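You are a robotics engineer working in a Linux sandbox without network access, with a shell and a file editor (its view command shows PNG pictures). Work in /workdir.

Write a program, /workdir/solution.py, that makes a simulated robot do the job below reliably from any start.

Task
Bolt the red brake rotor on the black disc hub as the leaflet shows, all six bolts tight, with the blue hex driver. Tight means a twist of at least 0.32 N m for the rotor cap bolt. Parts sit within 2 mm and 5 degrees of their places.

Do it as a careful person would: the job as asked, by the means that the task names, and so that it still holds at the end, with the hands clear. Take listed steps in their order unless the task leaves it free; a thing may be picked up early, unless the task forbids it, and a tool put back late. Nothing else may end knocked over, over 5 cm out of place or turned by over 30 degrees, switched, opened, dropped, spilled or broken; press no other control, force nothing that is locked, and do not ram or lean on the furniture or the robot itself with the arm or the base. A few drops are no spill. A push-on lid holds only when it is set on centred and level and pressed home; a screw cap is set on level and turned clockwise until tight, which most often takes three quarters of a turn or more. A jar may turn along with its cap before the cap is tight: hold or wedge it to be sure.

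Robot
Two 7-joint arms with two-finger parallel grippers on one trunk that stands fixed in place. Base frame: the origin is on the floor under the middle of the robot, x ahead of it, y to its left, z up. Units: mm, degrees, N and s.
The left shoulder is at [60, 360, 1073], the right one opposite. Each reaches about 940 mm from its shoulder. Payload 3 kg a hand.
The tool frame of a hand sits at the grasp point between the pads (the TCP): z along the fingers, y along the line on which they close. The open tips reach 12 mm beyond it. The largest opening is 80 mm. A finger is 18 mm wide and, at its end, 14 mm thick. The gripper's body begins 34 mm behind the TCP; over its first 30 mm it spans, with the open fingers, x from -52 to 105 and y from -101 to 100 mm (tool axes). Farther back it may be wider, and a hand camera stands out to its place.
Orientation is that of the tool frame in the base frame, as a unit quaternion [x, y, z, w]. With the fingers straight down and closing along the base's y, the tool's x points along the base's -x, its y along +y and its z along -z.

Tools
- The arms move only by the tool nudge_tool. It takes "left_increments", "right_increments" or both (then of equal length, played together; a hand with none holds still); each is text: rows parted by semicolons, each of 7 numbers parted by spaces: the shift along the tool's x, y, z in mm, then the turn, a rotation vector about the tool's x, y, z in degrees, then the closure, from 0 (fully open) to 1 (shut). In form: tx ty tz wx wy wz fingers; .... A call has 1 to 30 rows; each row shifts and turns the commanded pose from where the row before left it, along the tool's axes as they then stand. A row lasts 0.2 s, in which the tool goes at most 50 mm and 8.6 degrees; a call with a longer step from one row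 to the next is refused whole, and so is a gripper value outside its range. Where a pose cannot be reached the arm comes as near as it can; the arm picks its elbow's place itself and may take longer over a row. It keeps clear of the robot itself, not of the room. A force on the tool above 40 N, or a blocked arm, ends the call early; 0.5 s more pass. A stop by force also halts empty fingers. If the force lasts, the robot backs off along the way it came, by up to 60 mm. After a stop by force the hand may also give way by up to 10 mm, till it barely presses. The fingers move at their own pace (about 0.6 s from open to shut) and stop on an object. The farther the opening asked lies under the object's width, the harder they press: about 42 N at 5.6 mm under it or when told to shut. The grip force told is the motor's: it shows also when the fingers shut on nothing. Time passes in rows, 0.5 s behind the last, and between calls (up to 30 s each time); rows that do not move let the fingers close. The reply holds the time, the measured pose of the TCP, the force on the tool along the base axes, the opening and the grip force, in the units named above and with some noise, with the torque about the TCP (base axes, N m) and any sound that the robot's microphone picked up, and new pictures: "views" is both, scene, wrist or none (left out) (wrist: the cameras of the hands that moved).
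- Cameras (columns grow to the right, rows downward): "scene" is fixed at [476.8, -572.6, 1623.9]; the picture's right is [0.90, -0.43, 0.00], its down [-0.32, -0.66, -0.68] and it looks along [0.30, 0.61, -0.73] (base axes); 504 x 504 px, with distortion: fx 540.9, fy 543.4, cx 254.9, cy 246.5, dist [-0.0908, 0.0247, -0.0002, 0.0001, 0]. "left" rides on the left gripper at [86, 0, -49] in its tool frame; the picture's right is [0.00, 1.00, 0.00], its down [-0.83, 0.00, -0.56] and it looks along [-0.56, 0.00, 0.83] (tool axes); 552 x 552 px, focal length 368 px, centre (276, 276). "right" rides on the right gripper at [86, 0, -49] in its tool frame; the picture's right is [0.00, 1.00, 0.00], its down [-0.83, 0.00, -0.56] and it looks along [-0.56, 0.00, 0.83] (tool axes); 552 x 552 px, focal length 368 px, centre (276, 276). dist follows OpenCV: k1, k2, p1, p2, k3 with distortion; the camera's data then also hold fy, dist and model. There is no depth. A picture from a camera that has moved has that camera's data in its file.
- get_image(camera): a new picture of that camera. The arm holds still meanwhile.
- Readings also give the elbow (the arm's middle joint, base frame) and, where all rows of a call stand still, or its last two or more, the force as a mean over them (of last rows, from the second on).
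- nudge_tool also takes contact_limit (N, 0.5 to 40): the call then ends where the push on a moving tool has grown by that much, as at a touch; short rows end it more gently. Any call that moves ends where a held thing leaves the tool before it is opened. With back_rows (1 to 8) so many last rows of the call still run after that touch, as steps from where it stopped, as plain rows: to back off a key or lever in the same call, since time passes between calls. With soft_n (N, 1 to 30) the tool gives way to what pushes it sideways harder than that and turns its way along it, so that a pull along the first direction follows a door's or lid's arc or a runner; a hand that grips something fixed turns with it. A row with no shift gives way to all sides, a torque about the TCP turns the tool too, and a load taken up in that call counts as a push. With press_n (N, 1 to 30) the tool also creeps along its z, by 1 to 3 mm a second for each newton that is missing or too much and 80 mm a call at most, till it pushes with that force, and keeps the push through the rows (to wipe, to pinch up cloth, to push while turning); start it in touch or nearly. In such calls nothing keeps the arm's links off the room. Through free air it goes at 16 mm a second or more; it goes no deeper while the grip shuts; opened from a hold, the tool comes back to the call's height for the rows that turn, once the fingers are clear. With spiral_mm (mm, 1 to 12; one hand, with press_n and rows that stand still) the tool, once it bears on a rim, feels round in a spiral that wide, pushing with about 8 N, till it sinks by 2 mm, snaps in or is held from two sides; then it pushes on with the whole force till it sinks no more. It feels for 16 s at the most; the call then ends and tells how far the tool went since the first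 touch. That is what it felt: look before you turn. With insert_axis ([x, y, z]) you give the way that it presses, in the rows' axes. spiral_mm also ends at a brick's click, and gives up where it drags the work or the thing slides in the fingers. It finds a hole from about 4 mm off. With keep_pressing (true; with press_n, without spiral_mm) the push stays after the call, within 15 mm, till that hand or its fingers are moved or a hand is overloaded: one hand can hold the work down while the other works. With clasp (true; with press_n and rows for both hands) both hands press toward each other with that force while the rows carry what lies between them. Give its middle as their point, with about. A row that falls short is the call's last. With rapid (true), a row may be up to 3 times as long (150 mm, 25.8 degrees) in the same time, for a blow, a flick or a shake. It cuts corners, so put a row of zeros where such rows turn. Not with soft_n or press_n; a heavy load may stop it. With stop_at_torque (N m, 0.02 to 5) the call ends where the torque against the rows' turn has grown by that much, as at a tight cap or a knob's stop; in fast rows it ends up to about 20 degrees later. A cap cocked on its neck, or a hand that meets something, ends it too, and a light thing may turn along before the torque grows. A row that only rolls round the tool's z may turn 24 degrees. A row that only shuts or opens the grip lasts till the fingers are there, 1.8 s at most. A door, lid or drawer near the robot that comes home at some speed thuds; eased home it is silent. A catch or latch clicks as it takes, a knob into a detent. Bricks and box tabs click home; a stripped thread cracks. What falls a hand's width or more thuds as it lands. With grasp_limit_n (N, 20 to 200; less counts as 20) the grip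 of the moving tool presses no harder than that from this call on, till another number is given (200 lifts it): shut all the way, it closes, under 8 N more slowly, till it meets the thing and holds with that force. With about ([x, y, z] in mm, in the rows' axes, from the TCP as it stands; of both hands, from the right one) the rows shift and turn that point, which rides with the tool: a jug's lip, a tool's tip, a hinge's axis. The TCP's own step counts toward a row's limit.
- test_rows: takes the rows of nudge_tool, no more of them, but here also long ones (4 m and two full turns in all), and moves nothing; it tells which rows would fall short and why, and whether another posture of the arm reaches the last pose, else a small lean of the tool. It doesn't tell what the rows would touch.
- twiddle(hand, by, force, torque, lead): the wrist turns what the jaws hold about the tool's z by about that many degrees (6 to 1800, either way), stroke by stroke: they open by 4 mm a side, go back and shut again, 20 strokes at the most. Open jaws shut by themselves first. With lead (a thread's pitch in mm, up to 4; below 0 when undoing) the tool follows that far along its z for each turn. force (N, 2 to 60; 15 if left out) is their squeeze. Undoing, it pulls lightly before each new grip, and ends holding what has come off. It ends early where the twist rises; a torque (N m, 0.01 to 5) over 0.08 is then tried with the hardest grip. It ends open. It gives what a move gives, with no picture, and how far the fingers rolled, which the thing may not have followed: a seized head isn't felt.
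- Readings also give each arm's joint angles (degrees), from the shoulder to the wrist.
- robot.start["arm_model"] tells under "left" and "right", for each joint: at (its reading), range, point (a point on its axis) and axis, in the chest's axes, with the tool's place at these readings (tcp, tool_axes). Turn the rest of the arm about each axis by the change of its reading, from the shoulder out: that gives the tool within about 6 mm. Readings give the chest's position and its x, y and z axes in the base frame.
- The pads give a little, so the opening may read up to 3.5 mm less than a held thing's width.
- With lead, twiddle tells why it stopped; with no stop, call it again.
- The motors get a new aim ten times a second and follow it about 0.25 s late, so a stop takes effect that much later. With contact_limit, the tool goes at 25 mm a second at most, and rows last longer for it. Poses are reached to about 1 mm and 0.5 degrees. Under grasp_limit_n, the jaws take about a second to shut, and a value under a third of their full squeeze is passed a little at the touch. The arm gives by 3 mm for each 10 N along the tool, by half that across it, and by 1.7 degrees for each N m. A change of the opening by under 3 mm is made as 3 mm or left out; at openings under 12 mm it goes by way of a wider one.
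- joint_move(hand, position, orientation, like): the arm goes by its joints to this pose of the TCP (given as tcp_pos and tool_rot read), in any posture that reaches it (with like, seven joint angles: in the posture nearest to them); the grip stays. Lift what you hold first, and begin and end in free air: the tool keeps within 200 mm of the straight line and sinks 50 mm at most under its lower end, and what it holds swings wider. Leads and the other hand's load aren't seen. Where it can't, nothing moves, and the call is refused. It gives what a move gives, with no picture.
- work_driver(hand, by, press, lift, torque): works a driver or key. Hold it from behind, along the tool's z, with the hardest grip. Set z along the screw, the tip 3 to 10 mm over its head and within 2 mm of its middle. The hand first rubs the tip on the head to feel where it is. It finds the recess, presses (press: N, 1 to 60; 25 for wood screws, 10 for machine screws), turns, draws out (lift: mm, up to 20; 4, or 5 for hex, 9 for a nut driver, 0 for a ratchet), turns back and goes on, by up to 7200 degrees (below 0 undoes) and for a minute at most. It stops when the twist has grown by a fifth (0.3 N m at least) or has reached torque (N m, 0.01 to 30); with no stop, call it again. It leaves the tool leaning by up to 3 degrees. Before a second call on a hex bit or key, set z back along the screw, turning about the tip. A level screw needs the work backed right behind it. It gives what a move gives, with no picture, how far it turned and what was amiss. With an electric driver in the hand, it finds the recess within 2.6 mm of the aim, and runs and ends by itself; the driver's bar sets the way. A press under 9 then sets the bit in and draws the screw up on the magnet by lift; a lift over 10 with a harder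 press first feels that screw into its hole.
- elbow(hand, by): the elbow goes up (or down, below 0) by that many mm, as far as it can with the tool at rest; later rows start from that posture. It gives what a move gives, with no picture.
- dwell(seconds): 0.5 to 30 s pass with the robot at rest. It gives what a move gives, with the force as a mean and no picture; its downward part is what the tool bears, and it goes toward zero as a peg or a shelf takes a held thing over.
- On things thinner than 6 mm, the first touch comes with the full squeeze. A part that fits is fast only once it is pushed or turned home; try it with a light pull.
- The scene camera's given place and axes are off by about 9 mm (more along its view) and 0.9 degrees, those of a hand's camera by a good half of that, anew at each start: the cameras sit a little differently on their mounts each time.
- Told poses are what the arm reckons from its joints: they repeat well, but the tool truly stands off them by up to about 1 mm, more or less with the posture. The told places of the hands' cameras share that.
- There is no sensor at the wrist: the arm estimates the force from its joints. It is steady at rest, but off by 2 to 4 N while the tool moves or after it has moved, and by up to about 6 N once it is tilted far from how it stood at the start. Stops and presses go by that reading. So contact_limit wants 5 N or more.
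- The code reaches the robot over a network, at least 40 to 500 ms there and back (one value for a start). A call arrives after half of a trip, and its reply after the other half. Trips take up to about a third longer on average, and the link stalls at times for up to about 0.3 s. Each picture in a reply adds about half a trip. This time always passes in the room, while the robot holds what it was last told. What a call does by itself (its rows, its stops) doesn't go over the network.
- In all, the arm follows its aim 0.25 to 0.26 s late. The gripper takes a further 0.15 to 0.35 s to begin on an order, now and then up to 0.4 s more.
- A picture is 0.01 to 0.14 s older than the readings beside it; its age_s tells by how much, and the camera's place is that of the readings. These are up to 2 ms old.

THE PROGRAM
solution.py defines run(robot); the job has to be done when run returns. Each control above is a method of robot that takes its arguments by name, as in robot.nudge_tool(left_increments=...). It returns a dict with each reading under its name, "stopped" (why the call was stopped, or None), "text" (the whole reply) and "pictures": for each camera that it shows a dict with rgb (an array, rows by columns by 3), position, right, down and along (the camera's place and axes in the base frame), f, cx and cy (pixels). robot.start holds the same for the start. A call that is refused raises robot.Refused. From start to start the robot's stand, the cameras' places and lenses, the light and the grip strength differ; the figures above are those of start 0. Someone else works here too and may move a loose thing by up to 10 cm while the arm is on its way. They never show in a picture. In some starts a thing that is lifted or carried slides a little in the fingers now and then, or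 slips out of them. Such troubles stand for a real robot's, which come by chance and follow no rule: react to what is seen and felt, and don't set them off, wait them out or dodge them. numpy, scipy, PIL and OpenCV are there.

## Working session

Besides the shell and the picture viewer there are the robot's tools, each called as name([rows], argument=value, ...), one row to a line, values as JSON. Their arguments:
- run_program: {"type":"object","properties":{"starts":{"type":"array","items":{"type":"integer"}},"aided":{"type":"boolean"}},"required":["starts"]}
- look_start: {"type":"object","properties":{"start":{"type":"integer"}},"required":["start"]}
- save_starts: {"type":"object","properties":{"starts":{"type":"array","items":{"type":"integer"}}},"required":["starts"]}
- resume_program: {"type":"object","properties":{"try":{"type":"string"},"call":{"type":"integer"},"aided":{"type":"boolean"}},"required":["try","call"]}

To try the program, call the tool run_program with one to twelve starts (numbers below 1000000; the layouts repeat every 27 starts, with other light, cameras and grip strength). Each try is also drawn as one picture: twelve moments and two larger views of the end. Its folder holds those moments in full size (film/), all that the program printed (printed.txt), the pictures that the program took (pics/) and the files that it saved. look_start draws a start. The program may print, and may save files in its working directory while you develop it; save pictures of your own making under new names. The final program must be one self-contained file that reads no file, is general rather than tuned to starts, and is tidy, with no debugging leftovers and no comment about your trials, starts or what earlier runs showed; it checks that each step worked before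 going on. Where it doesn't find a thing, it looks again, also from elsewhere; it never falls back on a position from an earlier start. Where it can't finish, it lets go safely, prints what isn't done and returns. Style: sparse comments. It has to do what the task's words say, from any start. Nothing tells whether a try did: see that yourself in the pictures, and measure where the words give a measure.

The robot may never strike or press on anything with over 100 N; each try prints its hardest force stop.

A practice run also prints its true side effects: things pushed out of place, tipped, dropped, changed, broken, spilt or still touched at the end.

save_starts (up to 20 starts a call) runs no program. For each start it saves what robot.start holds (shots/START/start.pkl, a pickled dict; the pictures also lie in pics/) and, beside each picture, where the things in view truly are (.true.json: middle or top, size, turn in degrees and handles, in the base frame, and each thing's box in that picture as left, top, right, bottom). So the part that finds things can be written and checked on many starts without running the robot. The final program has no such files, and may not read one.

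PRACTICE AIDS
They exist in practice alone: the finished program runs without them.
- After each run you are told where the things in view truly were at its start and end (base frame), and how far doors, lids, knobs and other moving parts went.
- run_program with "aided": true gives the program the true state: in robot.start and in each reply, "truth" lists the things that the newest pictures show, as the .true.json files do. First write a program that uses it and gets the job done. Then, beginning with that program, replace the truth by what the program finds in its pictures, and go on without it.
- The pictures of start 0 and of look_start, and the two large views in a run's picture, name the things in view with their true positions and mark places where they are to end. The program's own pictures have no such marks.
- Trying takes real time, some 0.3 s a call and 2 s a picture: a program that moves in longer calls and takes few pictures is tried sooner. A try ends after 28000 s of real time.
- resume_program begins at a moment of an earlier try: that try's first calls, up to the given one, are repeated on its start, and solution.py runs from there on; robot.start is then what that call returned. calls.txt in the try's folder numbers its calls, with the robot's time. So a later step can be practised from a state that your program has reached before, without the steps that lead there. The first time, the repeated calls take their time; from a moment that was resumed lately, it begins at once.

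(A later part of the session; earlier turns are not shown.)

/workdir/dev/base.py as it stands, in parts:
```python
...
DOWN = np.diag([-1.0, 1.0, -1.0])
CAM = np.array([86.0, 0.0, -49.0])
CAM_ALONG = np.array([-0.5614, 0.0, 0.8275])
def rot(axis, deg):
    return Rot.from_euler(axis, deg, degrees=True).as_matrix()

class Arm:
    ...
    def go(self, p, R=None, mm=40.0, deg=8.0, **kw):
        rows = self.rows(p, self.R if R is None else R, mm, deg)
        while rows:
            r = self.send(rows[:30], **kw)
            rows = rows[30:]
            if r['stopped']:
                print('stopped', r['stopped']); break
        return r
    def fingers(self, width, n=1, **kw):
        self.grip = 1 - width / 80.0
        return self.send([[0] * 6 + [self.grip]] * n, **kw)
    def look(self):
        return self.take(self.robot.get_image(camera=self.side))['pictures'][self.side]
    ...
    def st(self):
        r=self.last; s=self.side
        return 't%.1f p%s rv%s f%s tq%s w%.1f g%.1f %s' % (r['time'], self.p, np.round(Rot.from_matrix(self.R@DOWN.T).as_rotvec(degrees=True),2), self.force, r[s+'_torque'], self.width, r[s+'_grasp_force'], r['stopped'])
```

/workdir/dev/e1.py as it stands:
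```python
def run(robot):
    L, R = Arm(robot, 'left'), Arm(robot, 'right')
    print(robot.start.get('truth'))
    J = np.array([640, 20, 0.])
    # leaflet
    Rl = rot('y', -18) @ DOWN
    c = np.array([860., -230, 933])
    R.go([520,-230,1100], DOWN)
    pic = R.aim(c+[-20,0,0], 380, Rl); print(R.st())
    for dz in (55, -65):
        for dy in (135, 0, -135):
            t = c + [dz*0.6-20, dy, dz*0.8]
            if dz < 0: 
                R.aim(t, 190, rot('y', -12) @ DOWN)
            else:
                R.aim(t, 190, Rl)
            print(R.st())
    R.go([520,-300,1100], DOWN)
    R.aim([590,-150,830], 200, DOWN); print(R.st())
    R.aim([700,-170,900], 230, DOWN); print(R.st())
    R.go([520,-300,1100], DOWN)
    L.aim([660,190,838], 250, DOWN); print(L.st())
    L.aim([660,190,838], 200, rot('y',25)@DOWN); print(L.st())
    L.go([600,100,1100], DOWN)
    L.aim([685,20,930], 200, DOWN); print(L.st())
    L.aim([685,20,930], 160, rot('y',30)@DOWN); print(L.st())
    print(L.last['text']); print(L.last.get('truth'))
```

run_program(starts=[1], aided=true)

```text
start 1: the program crashed; ended at 4 s after 3 calls; force stops 0; side effects: none; picture: runs/003_start1/film.png
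truly, at the start (base frame, mm): red brake rotor middle [660.0, 190.0, 838.0], turned -70.0 degrees; rotor cap bolt middle [590.0, -80.0, 825.0], turned -90.0 degrees; rotor cap bolt middle [590.0, -136.0, 825.0], turned -90.0 degrees; rotor cap bolt middle [590.0, -164.0, 825.0], turned -90.0 degrees; rotor cap bolt middle [590.0, -192.0, 825.0], turned -90.0 degrees; rotor cap bolt middle [590.0, -220.0, 825.0], turned -90.0 degrees; blue hex driver middle [700.0, -170.0, 871.0], turned -90.0 degrees; rotor leaflet middle [860.0, -230.0, 933.0], turned -90.0 degrees; black disc hub middle [685.0, 20.0, 877.0], turned -90.0 degrees; rotor job board middle [640.0, 20.0, 824.0], turned -90.0 degrees; green star driver middle [630.0, 479.0, 806.0], turned -90.0 degrees
truly, at the end (base frame, mm): red brake rotor middle [660.0, 190.0, 838.0], turned -70.0 degrees; rotor cap bolt middle [590.0, -80.0, 825.0], turned -90.0 degrees; blue hex driver middle [700.0, -170.0, 871.0], turned -90.0 degrees; rotor leaflet middle [860.0, -230.0, 933.0], turned -90.0 degrees; black disc hub middle [685.0, 20.0, 877.0], turned -90.0 degrees; rotor job board middle [640.0, 20.0, 824.0], turned -90.0 degrees; green star driver middle [630.0, 479.0, 806.0], turned -90.0 degrees; rotor bolt middle [1080.0, -240.0, 1154.0], turned -88.0 degrees; rotor bolt middle [1081.0, -262.0, 1153.0], turned -88.0 degrees; rotor bolt middle [1085.0, -230.0, 1173.0], turned -88.0 degrees; wavy brake rotor middle [1084.0, -251.0, 1172.0], turned -88.0 degrees
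[{'name': 'red brake rotor', 'centre': [660.0, 190.0, 838.0], 'size': [160.0, 160.0, 2.0], 'yaw': -70.0, 'tilt': 0, 'foot_top_z': [837.0, 839.0]}, {'name': 'rotor cap bolt', 'centre': [590.0, -80.0, 825.0], 'size': [8.0, 8.0, 13.0], 'yaw': -90.0, 'tilt': 0, 'foot_top_z': [819.0, 832.0]}, {'name': 'rotor cap bolt', 'centre': [590.0, -136.0, 825.0], 'size': [8.0, 8.0, 13.0], 'yaw': -90.0, 'tilt': 0, 'foot_top_z': [819.0, 832.0]}, {'name': 'rotor cap bolt', 'centre': [590.0, -164.0, 825.0], 'size': [8.0, 8.0, 13.0], 'yaw': -90.0, 'tilt': 0, 'foot_top_z': [819.0, 832.0]}, {'name': 'rotor cap bolt', 'centre': [590.0, -192.0, 825.0], 'size': [8.0, 8.0, 13.0], 'yaw': -90.0, 'tilt': 0, 'foot_top_z': [819.0, 832.0]}, {'name': 'rotor cap bolt', 'centre': [590.0, -220.0, 825.0], 'size': [8.0, 8.0, 13.0], 'yaw': -90.0, 'tilt': 0, 'foot_top_z': [819.0, 832.0]}, {'name': 'blue hex driver', 'centre': [700.0, -170.0, 871.0], 'size': [78.0, 17.0, 124.0], 'yaw': -90.0, 'tilt': 0, 'foot_top_z': [809.0, 933.0]}, {'name': 'rotor leaflet', 'centre': [860.0, -230.0, 933.0], 'size': [420.0, 193.0, 265.0], 'yaw': -90.0, 'tilt': 0, 'foot_top_z': [800.0, 1065.0]}, {'name': 'black disc hub', 'centre': [685.0, 20.0, 877.0], 'size': [124.0, 114.0, 136.0], 'yaw': -90.0, 'tilt': 0, 'foot_top_z': [809.0, 945.0]}, {'name': 'rotor job board', 'centre': [640.0, 20.0, 824.0], 'size': [560.0, 240.0, 49.0], 'yaw': -90.0, 'tilt': 0, 'foot_top_z': [800.0, 849.0]}, {'name': 'green star driver', 'centre': [630.0, 479.0, 806.0], 'size': [144.0, 90.0, 18.0], 'yaw': -90.0, 'tilt': 3, 'foot_top_z': [793.0, 818.0]}]
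Traceback (most recent call last):
  File "solution.py", line 64, in run
    pic = R.aim(c+[-20,0,0], 380, Rl); print(R.st())
  File "solution.py", line 52, in aim
    return self.look()
           ~~~~~~~~~^^
  File "solution.py", line 49, in look
    return self.take(self.robot.get_image(camera=self.side))['pictures'][self.side]
           ~~~~~~~~~^^^^^^^^^^^^^^^^^^^^^^^^^^^^^^^^^^^^^^^^
  File "solution.py", line 20, in take
    self.p = np.array(r[s + '_tcp_pos'], float)
                      ~^^^^^^^^^^^^^^^^
KeyError: 'right_tcp_pos'
```

```bash
cd /workdir; sed -i "s/return self.take(self.robot.get_image(camera=self.side))\['pictures'\]\[self.side\]/self.shot = self.robot.get_image(camera=self.side)\n        return self.shot['pictures'][self.side]/" dev/base.py; sed -i "s/    print(robot.start.get('truth'))//; s/print(L.last.get('truth'))/print(L.shot.keys(), L.shot['text'])/" dev/e1.py; cat dev/base.py dev/e1.py > solution.py
```

```text
(no output)
```

run_program(starts=[1], aided=true)

```text
start 1: the program ran to its end; ended at 38 s after 30 calls; force stops 0; side effects: none; picture: runs/004_start1/film.png
truly, at the start (base frame, mm): red brake rotor middle [660.0, 190.0, 838.0], turned -70.0 degrees; rotor cap bolt middle [590.0, -80.0, 825.0], turned -90.0 degrees; rotor cap bolt middle [590.0, -136.0, 825.0], turned -90.0 degrees; rotor cap bolt middle [590.0, -164.0, 825.0], turned -90.0 degrees; rotor cap bolt middle [590.0, -192.0, 825.0], turned -90.0 degrees; rotor cap bolt middle [590.0, -220.0, 825.0], turned -90.0 degrees; blue hex driver middle [700.0, -170.0, 871.0], turned -90.0 degrees; rotor leaflet middle [860.0, -230.0, 933.0], turned -90.0 degrees; black disc hub middle [685.0, 20.0, 877.0], turned -90.0 degrees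; rotor job board middle [640.0, 20.0, 824.0], turned -90.0 degrees; green star driver middle [630.0, 479.0, 806.0], turned -90.0 degrees
truly, at the end (base frame, mm): red brake rotor middle [660.0, 190.0, 838.0], turned -70.0 degrees; rotor cap bolt middle [590.0, -80.0, 825.0], turned -90.0 degrees; rotor cap bolt middle [590.0, -108.0, 825.0], turned -90.0 degrees; rotor cap bolt middle [590.0, -136.0, 825.0], turned -90.0 degrees; rotor cap bolt middle [590.0, -164.0, 825.0], turned -90.0 degrees; rotor cap bolt middle [590.0, -192.0, 825.0], turned -90.0 degrees; rotor cap bolt middle [590.0, -220.0, 825.0], turned -90.0 degrees; black disc hub middle [685.0, 20.0, 877.0], turned -90.0 degrees; blue hex driver middle [700.0, -170.0, 871.0], turned -90.0 degrees; rotor job board middle [640.0, 20.0, 824.0], turned -90.0 degrees; rotor leaflet middle [860.0, -230.0, 933.0], turned -90.0 degrees; slotted brake rotor middle [1025.0, 75.0, 801.0], turned -80.0 degrees
truly, parts that move: mountain bike axle turns from 0 (shut) to 360 (open) degrees: -0 at the start, -0 to -0 on the way, -0 at the end; wheel cassette turns from 0 (shut) to 360 (open) degrees: -0 at the start, -0 to -0 on the way, -0 at the end; four millimetre key turns from 0 (shut) to 180 (open) degrees: -0 at the start, -0 to -0 on the way, -0 at the end
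t3.3 p[ 637.4 -229.8 1146.1] rv[  0.12 -17.83   0.  ] f[1.6 0.3 0.4] tq[-0.17, 0.04, -0.02] w80.1 g0.1 None
t5.6 p[ 819.6  -96.2 1074.9] rv[  0.   -17.95   0.  ] f[ 0.5 -0.8  0.4] tq[0.12, 0.0, -0.11] w80.1 g0.1 None
t7.7 p[ 820.  -230.1 1073.2] rv[  0.   -18.06   0.  ] f[ 1.3 -0.1  0.7] tq[-0.05, 0.05, 0.02] w80.1 g0.0 None
t9.5 p[ 819.6 -364.4 1073.7] rv[  0.12 -18.06   0.12] f[ 1.8 -0.5  0.2] tq[0.15, 0.17, 0.06] w80.1 g0.1 None
t12.2 p[759.7 -95.7 981.9] rv[ -0.57 -12.29  -0.23] f[1.  1.1 0.8] tq[-0.08, 0.04, -0.05] w80.1 g0.0 None
t14.1 p[ 758.1 -228.5  981.8] rv[  0.69 -11.82   0.11] f[ 1.3 -1.   1.5] tq[0.11, 0.09, 0.11] w80.1 g0.0 None
t16.7 p[ 759.1 -364.2  983.2] rv[ -0.34 -12.17  -0.23] f[ 0.8 -1.   1.2] tq[0.16, -0.05, 0.07] w80.1 g0.0 None
t21.9 p[ 562.4 -149.5  946.4] rv[-0.11  0.23  0.  ] f[1.7 0.4 0.5] tq[-0.02, 0.05, 0.02] w80.1 g0.2 None
t23.9 p[ 656.3 -170.4 1041.9] rv[ 0.23 -0.23  0.11] f[ 0.8 -0.2  1.4] tq[0.03, 0.02, 0.0] w80.1 g0.0 None
t27.9 p[605.6 190.1 996.5] rv[0.   0.11 0.  ] f[-1.  -1.  -0.1] tq[0.06, -0.1, -0.06] w80.1 g0.1 None
t30.6 p[685.4 190.8 954.9] rv[ 0.   24.82 -0.12] f[-1.3 -0.2 -2.3] tq[-0.04, -0.06, -0.03] w80.1 g0.1 None
t34.8 p[ 659.2   20.4 1047.6] rv[ 0.23 -0.23  0.23] f[-0.6  0.2 -0.9] tq[-0.03, -0.12, -0.08] w80.1 g0.0 None
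t37.5 p[ 698.7   19.9 1019.9] rv[ 0.   18.89 -0.23] f[ 1.1 -0.2 -1.1] tq[-0.09, 0.19, 0.0] w80.1 g0.0 None
time: 37.5
left_tcp_pos: [698.7, 19.9, 1019.9]
left_tool_rot: [0.002, 0.986, 0.0, -0.164]
left_ft_force: [1.1, -0.2, -1.1]
left_torque: [-0.09, 0.19, 0.0]
left_gripper_width: 80.1
left_grasp_force: 0.0
left_joint angles: [22.5, 60.3, 9.5, 30.0, 0.7, 106.8, 28.3]
left_elbow: [346.1, 227.0, 1158.7]
left hand out of reach, approached as far as the arm can: row 3 (row 3: the arm is stretched; short by 10.0 mm and 4.0 degrees)
right_tcp_pos: [520.3, -299.9, 1100.3]
right_tool_rot: [-0.001, 1.0, 0.001, 0.001]
right_ft_force: [0.5, 0.4, 1.6]
right_torque: [-0.07, -0.05, -0.06]
right_gripper_width: 80.1
right_grasp_force: 0.0
right_joint angles: [-7.0, -16.1, 13.4, 131.4, 4.2, 64.3, 4.0]
right_elbow: [51.9, -340.0, 1398.9]
left joints allow a turn about the tool's z of: [240.0, -90.0]
chest position: [0.2, 0.0, 1073.0]
chest axes: [[1.0, 0.0, -0.0001], [0.0, 1.0, 0.0], [0.0001, 0.0, 1.0]]
dict_keys(['stopped', 'text', 'taken', 'truth', 'pictures']) taken
```

```bash
cd /workdir; ls runs/004_start1 runs/004_start1/pics; cat runs/004_start1/calls.txt | cut -c1-200 | head -40; cat > dev/mont.py <<'EOF'
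import sys,cv2,numpy as np
out=sys.argv[1]; cols=int(sys.argv[2]); flip=int(sys.argv[3]); sc=float(sys.argv[4])
ims=[cv2.imread(f) for f in sys.argv[5:]]
if flip: ims=[cv2.rotate(i,cv2.ROTATE_180) for i in ims]
h,w=ims[0].shape[:2]
ims=[cv2.resize(i,(int(w*sc),int(h*sc)),interpolation=cv2.INTER_CUBIC if sc>=1 else cv2.INTER_AREA) for i in ims]
while len(ims)%cols: ims.append(np.zeros_like(ims[0]))
cv2.imwrite(out,np.vstack([np.hstack(ims[i:i+cols]) for i in range(0,len(ims),cols)]))
EOF
python3 dev/mont.py v/a.png 3 1 1 $(ls runs/004_start1/pics/*right.png | sed -n 2,7p)
```

```text
runs/004_start1:
calls.txt
film
film.png
pics
printed.txt
solution.py

runs/004_start1/pics:
000_left.json
000_left.png
000_right.json
000_right.png
000_scene.json
000_scene.png
003_right.json
003_right.png
006_right.json
006_right.png
008_right.json
008_right.png
010_right.json
010_right.png
013_right.json
013_right.png
015_right.json
015_right.png
017_right.json
017_right.png
021_right.json
021_right.png
023_right.json
023_right.png
027_left.json
027_left.png
029_left.json
029_left.png
033_left.json
033_left.png
035_left.json
035_left.png
1 1.8 s nudge_tool
2 3.3 s nudge_tool
3 3.6 s get_image
4 5.6 s nudge_tool
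5 5.8 s get_image
6 7.7 s nudge_tool
7 7.9 s get_image
8 9.5 s nudge_tool
9 9.8 s get_image
10 12.2 s nudge_tool
11 12.4 s get_image
12 14.1 s nudge_tool
13 14.3 s get_image
14 16.7 s nudge_tool
15 17.0 s get_image
16 20.0 s nudge_tool
17 21.9 s nudge_tool
18 22.1 s get_image
19 23.9 s nudge_tool
20 24.2 s get_image
21 26.2 s nudge_tool
22 27.9 s nudge_tool
23 28.1 s get_image
24 30.6 s nudge_tool
25 30.8 s get_image
26 33.5 s nudge_tool
27 34.8 s nudge_tool
28 35.0 s get_image
29 37.5 s nudge_tool
30 37.8 s get_image
```

View /workdir/v/a.png

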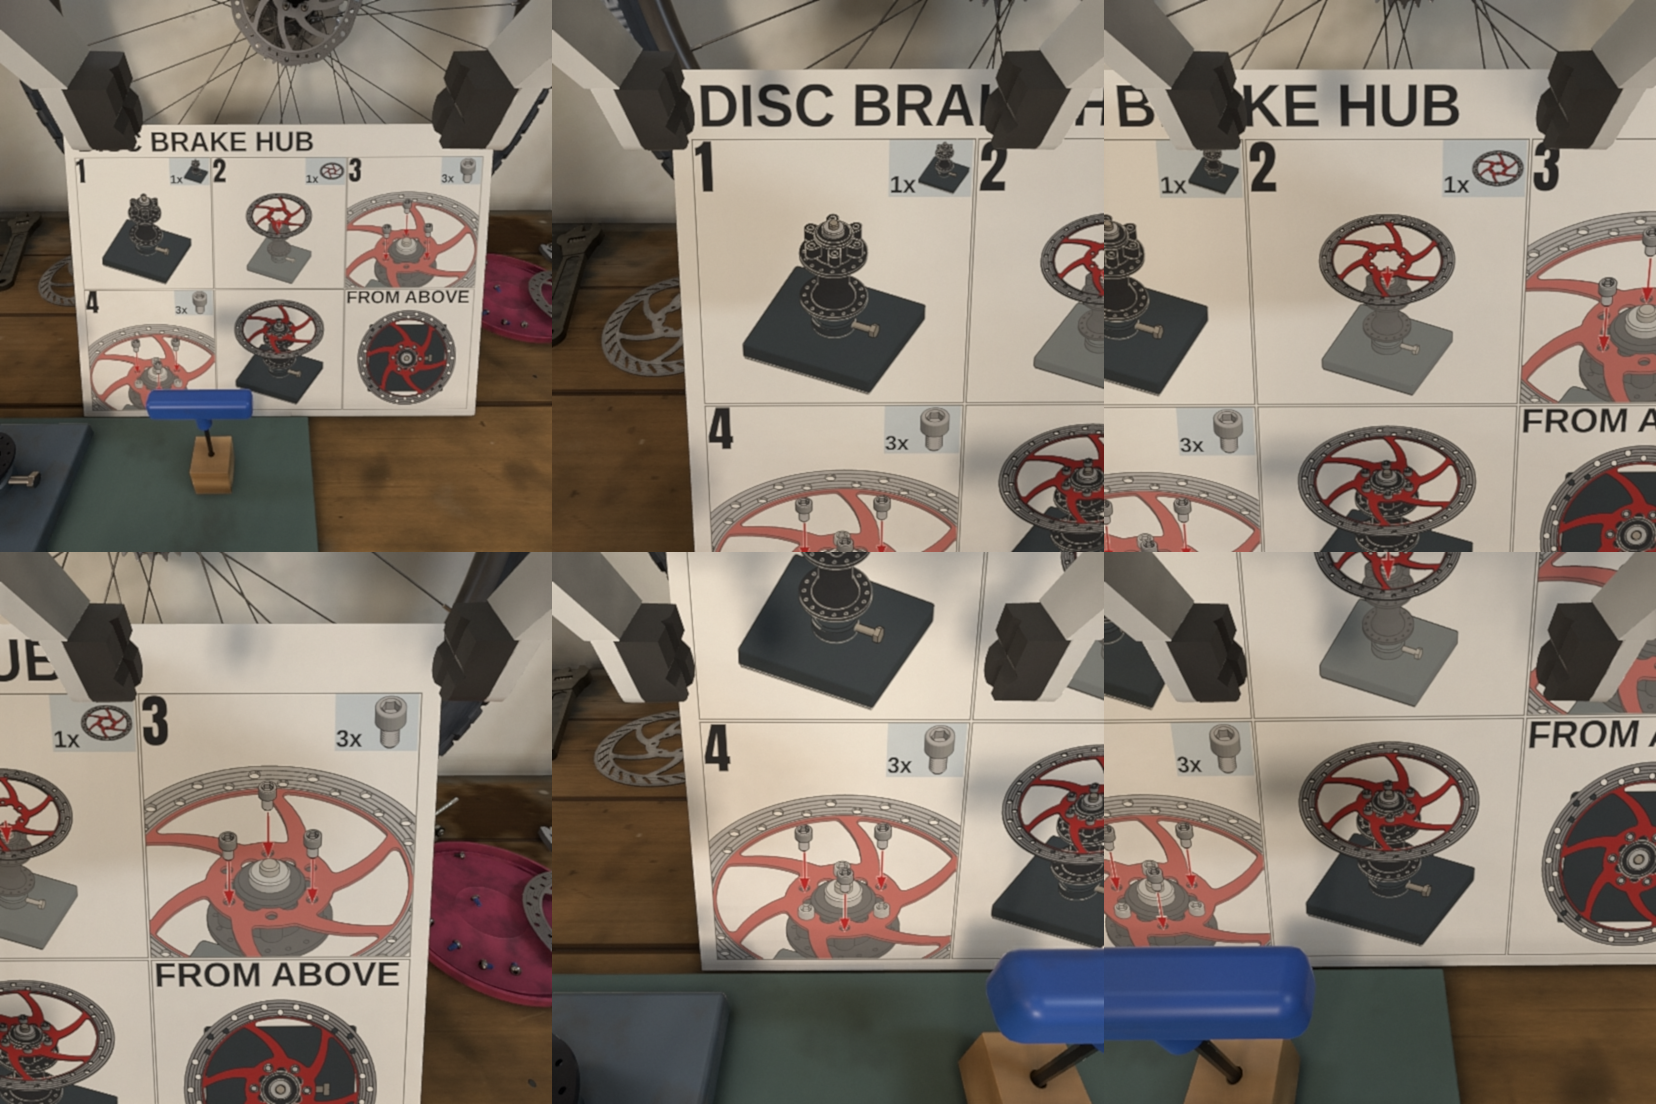

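```bash
cd /workdir; P=runs/004_start1/pics; python3 dev/mont.py v/a.png 3 1 1.2 $P/017_right.png $P/021_right.png $P/023_right.png $P/027_left.png $P/029_left.png $P/033_left.png; python3 - <<'EOF'
import cv2,numpy as np
P='/workdir/runs/004_start1/pics/'
a=cv2.rotate(cv2.imread(P+'035_left.png'),cv2.ROTATE_180)[130:420,130:420]
b=cv2.rotate(cv2.imread(P+'017_right.png'),cv2.ROTATE_180)[150:440,140:430]
cv2.imwrite('/workdir/v/b.png',cv2.resize(np.hstack([a,b]),None,fx=3,fy=3,interpolation=cv2.INTER_CUBIC))
EOF
```

```text
(no output)
```

View /workdir/v/a.png

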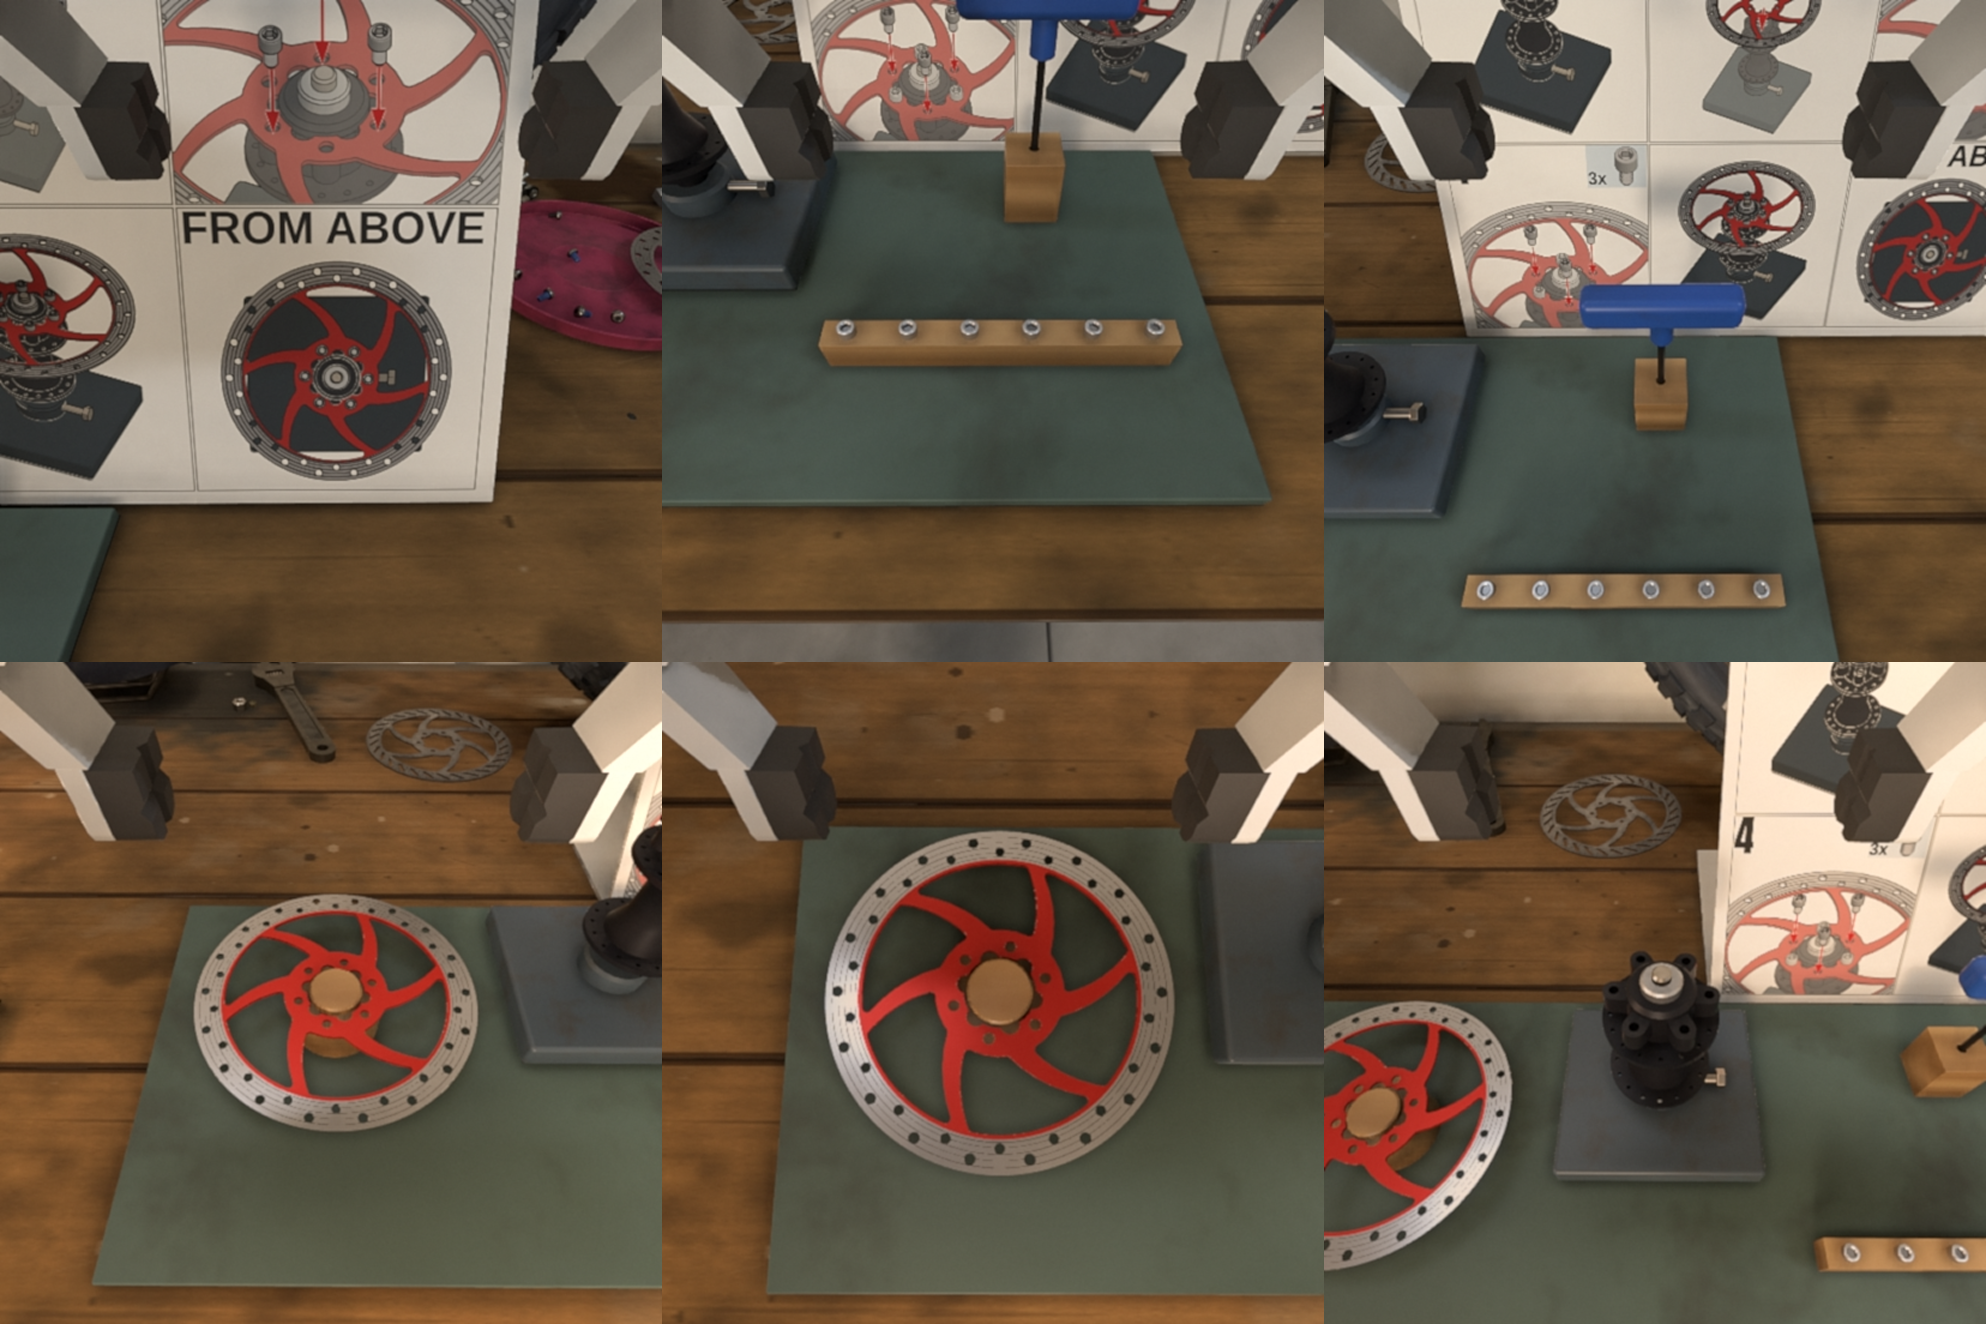

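View /workdir/v/b.png

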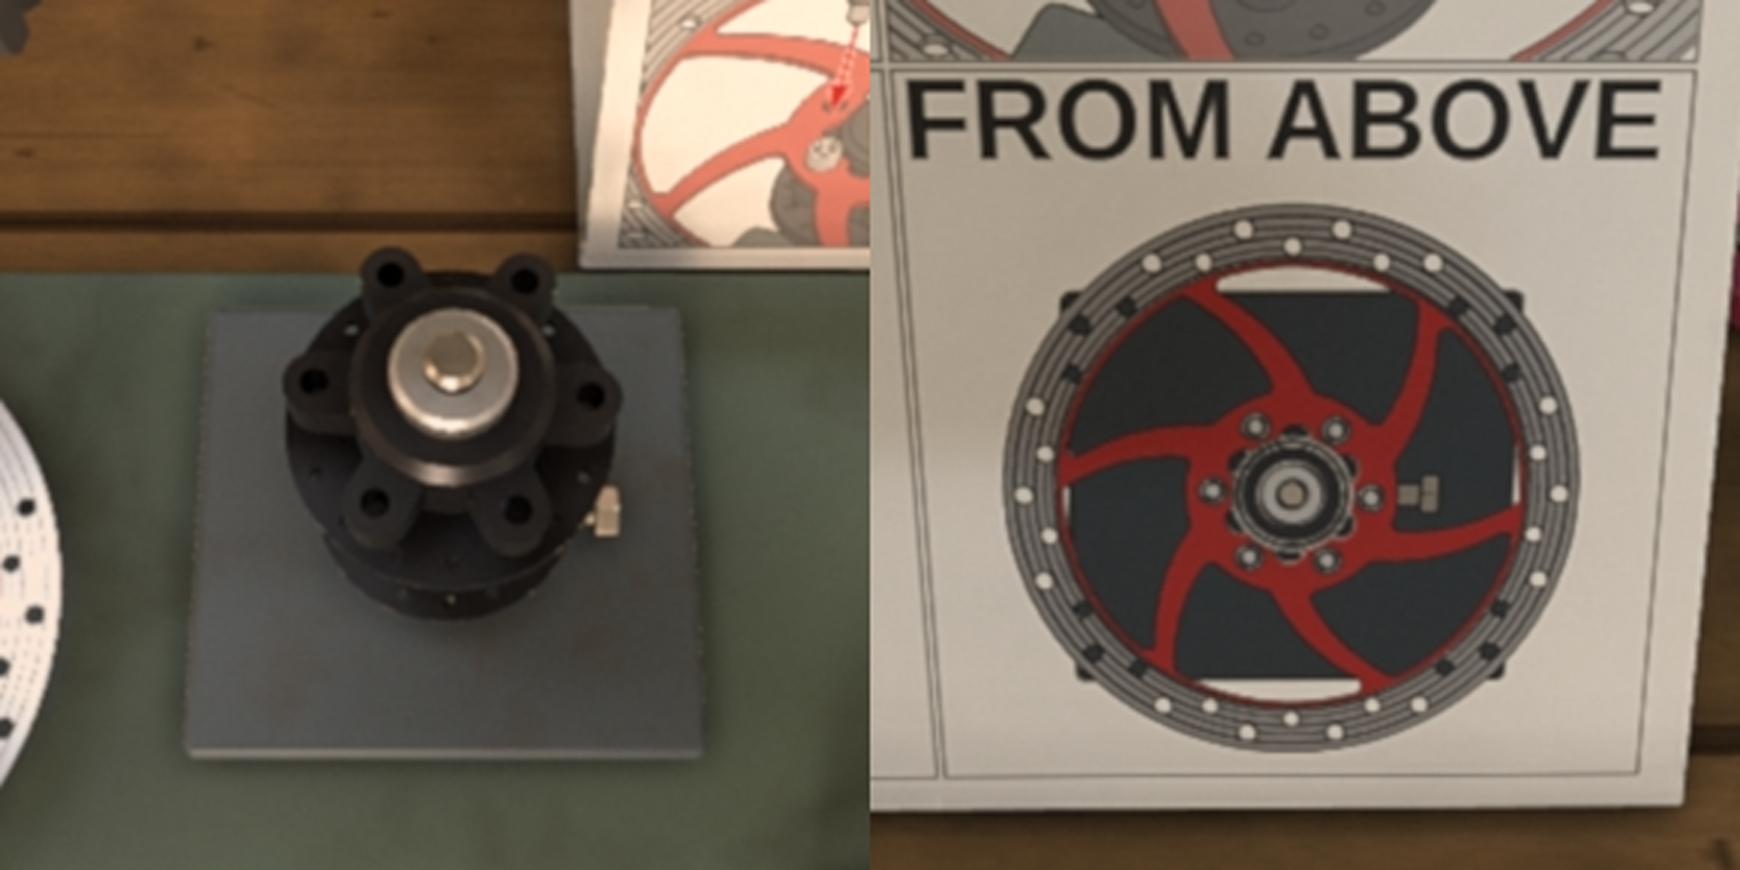

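```bash
cd /workdir; cat > dev/e2.py <<'EOF'
LOG=[]
def snap(A, tag):
    pic = A.look(); LOG.append((tag, A.side, pic, {k:v for k,v in A.last.items() if k!='pictures'}))
    print(tag, A.st())
def view(A, target, dist, R, tag):
    A.go(np.asarray(target) - R @ (CAM + CAM_ALONG * dist), R)
    snap(A, tag)
def run(robot):
    L, R = Arm(robot, 'left'), Arm(robot, 'right')
    R.go([480,-330,1100], DOWN)
    ro=np.array([660,190,838.]); hub=np.array([685,20,925.])
    L.go([600,200,1060], DOWN)
    for yaw,tilt,d in [(0,0,230),(0,30,170),(-50,10,220),(-100,10,230),(50,10,260),(0,-15,230)]:
        view(L, ro, d, rot('z',yaw)@rot('y',tilt)@DOWN, 'rotor')
    L.go([600,200,1060], DOWN)
    for w in (50,20,8,0):
        L.fingers(w,4); snap(L,'fing')
    L.fingers(80,4)
    for yaw,tilt,d in [(0,0,150),(-30,20,125),(-80,10,140),(-30,-20,150),(-30,-45,150)]:
        L.go([620,90,1060], rot('z',yaw)@DOWN)
        view(L, hub, d, rot('z',yaw)@rot('y',tilt)@DOWN, 'hub')
    L.go([560,220,1080], DOWN)
    view(R, [590,-150,832], 140, DOWN, 'bolts')
    view(R, [590,-192,832], 115, DOWN, 'bolts')
    R.go([520,-190,1000], DOWN)
    view(R, [700,-170,880], 220, rot('y',-35)@DOWN, 'drv')
    R.go([600,-190,1050], DOWN)
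    view(R, [700,-170,925], 150, rot('y',25)@DOWN, 'drv')
    view(R, [700,-170,900], 190, rot('z',80)@rot('y',-10)@DOWN, 'drv')
    R.go([560,-250,1100], DOWN)
    for x,y in [(835,-30),(785,20),(735,-30)]:
        d=R.R.T@(np.array([x,y,1056])-R.p)
        print(x,y,robot.test_rows(right_increments='%f %f %f 0 0 0 0'%tuple(d))['text'])
    pickle.dump(LOG,open('log.pkl','wb'))
EOF
cat dev/base.py dev/e2.py > solution.py
```

```text
(no output)
```

run_program(starts=[1], aided=true)

```text
start 1: the program ran to its end; ended at 75 s after 56 calls; force stops 0; side effects: none; picture: runs/005_start1/film.png
truly, at the start (base frame, mm): red brake rotor middle [660.0, 190.0, 838.0], turned -70.0 degrees; rotor cap bolt middle [590.0, -80.0, 825.0], turned -90.0 degrees; rotor cap bolt middle [590.0, -136.0, 825.0], turned -90.0 degrees; rotor cap bolt middle [590.0, -164.0, 825.0], turned -90.0 degrees; rotor cap bolt middle [590.0, -192.0, 825.0], turned -90.0 degrees; rotor cap bolt middle [590.0, -220.0, 825.0], turned -90.0 degrees; blue hex driver middle [700.0, -170.0, 871.0], turned -90.0 degrees; rotor leaflet middle [860.0, -230.0, 933.0], turned -90.0 degrees; black disc hub middle [685.0, 20.0, 877.0], turned -90.0 degrees; rotor job board middle [640.0, 20.0, 824.0], turned -90.0 degrees; green star driver middle [630.0, 479.0, 806.0], turned -90.0 degrees
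truly, at the end (base frame, mm): red brake rotor middle [660.0, 190.0, 838.0], turned -70.0 degrees; rotor cap bolt middle [590.0, -80.0, 825.0], turned -90.0 degrees; rotor cap bolt middle [590.0, -108.0, 825.0], turned -90.0 degrees; rotor cap bolt middle [590.0, -136.0, 825.0], turned -90.0 degrees; rotor cap bolt middle [590.0, -164.0, 825.0], turned -90.0 degrees; rotor cap bolt middle [590.0, -192.0, 825.0], turned -90.0 degrees; rotor cap bolt middle [590.0, -220.0, 825.0], turned -90.0 degrees; blue hex driver middle [700.0, -170.0, 871.0], turned -90.0 degrees; black disc hub middle [685.0, 20.0, 877.0], turned -90.0 degrees; green star driver middle [630.0, 479.0, 806.0], turned -90.0 degrees; rotor job board middle [640.0, 20.0, 824.0], turned -90.0 degrees; rotor leaflet middle [860.0, -230.0, 933.0], turned -90.0 degrees
[-0.03, 0.19, 0.16] w80.1 g0.1 None
rotor t8.6 p[651.3 200.5 975.7] rv[  4.38   9.47 -49.86] f[-0.2 -0.9 -2.3] tq[0.24, -0.05, -0.07] w80.1 g0.1 None
rotor t11.0 p[662.9 207.7 985.2] rv[  8.89   7.19 -99.9 ] f[-0.3 -1.1 -1.5] tq[0.18, -0.06, -0.1] w80.1 g0.1 None
rotor t15.9 p[ 641.   166.6 1011.8] rv[-4.39  9.61 50.52] f[ 0.4 -1.2 -1.1] tq[0.2, 0.2, 0.04] w80.1 g0.0 None
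rotor t18.6 p[582.  189.9 963.2] rv[  0.11 -15.29  -0.23] f[-0.4  0.  -0.3] tq[0.08, -0.19, -0.08] w80.1 g0.0 None
fing t22.4 p[ 600.1  200.9 1060.5] rv[-0.46  0.23 -0.34] f[-0.7 -1.7 -2. ] tq[0.23, -0.06, -0.07] w50.0 g0.1 None
fing t24.7 p[ 600.1  200.9 1060.5] rv[-0.46  0.23 -0.34] f[-0.5 -1.9 -1.9] tq[0.24, -0.04, -0.06] w20.1 g0.1 None
fing t27.0 p[ 600.1  200.9 1060.5] rv[-0.46  0.23 -0.34] f[-0.6 -1.6 -1.8] tq[0.21, -0.05, -0.09] w8.0 g0.0 None
fing t29.3 p[ 600.   200.9 1060.5] rv[-0.46  0.23 -0.34] f[-0.6 -1.7 -1.9] tq[0.22, -0.05, -0.07] w0.0 g27.3 None
hub t34.4 p[ 686.4   20.  1000.4] rv[ 0.11  0.   -0.23] f[ 0.5 -1.1 -1.6] tq[0.11, 0.08, -0.03] w80.1 g0.0 None
hub t38.6 p[701.5  14.4 981.8] rv[  4.54  17.1  -29.78] f[ 0.1 -1.2 -0.5] tq[0.18, 0.13, -0.04] w80.1 g0.0 None
hub t42.9 p[6.882e+02 6.000e-01 9.906e+02] rv[  6.73   8.22 -79.61] f[ 0.8 -0.1 -0.1] tq[0.07, 0.06, -0.04] w80.1 g0.0 None
hub t46.8 p[663.3  31.3 996.4] rv[ -5.24 -19.22 -29.94] f[-0.5  0.3 -1.3] tq[0.04, -0.03, -0.14] w80.1 g0.0 None
hub t50.4 p[639.1  45.4 978.5] rv[-11.77 -43.88 -28.66] f[ 0.4 -0.5 -1.8] tq[0.11, -0.07, -0.05] w80.1 g0.1 None
bolts t56.8 p[ 597.2 -150.8  899.6] rv[0.   0.11 0.  ] f[ 0.5 -0.6 -1. ] tq[0.13, 0.08, -0.12] w80.1 g0.0 None
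bolts t59.0 p[ 611.1 -190.3  878.2] rv[0.   0.11 0.  ] f[ 0.6 -0.9  1. ] tq[0.24, 0.06, 0.06] w80.1 g0.0 None
drv t62.8 p[ 592.5 -170.8  967.7] rv[ -0.23 -34.69  -0.47] f[2.3 1.7 2.4] tq[-0.3, 0.25, -0.03] w80.1 g0.0 None
drv t67.1 p[ 733.4 -169.4  993. ] rv[ 0.   24.49  0.35] f[ 0.5 -2.6  1.2] tq[0.44, -0.12, -0.14] w80.1 g0.0 None
drv t70.6 p[ 692.5 -208.5 1003.8] rv[ 6.97 -8.09 79.7 ] f[ 0.5 -0.5 -0.8] tq[0.18, 0.04, -0.05] w80.1 g0.0 None
835 -30 right hand would fall short: row 1 (row 1: the arm is stretched; short by 67.0 mm and 0.0 degrees; no clear posture reaches the last pose from here)
785 20 right hand would fall short: row 1 (row 1: the arm is stretched; short by 43.0 mm and 0.0 degrees; no clear posture reaches the last pose from here; it does with the tool turned by [21.0, -21.0, 0.0] degrees about the base axes)
735 -30 every row is in reach
```

```bash
cd /workdir; ls runs/005_start1; python3 - <<'EOF'
import pickle,cv2,numpy as np
L=pickle.load(open('/workdir/runs/005_start1/log.pkl','rb'))
def im(i): return cv2.rotate(L[i][2]['rgb'][:,:,::-1],cv2.ROTATE_180)
print([ (i,l[0]) for i,l in enumerate(L)])
f=[cv2.resize(im(i)[20:220,126:426],None,fx=2.5,fy=2.5,interpolation=cv2.INTER_CUBIC) for i in range(6,10)]
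cv2.imwrite('/workdir/v/a.png',np.vstack([np.hstack(f[:2]),np.hstack(f[2:])]))
g=lambda x:(255*(x/255.)**0.6).astype(np.uint8)
f=[cv2.resize(g(im(i)[146:446,126:426]),None,fx=2,fy=2,interpolation=cv2.INTER_CUBIC) for i in [10,11,12,13,14,16]]
cv2.imwrite('/workdir/v/b.png',np.vstack([np.hstack(f[:3]),np.hstack(f[3:])]))
EOF
```

```text
calls.txt
film
film.png
log.pkl
pics
printed.txt
solution.py
[(0, 'rotor'), (1, 'rotor'), (2, 'rotor'), (3, 'rotor'), (4, 'rotor'), (5, 'rotor'), (6, 'fing'), (7, 'fing'), (8, 'fing'), (9, 'fing'), (10, 'hub'), (11, 'hub'), (12, 'hub'), (13, 'hub'), (14, 'hub'), (15, 'bolts'), (16, 'bolts'), (17, 'drv'), (18, 'drv'), (19, 'drv')]
```

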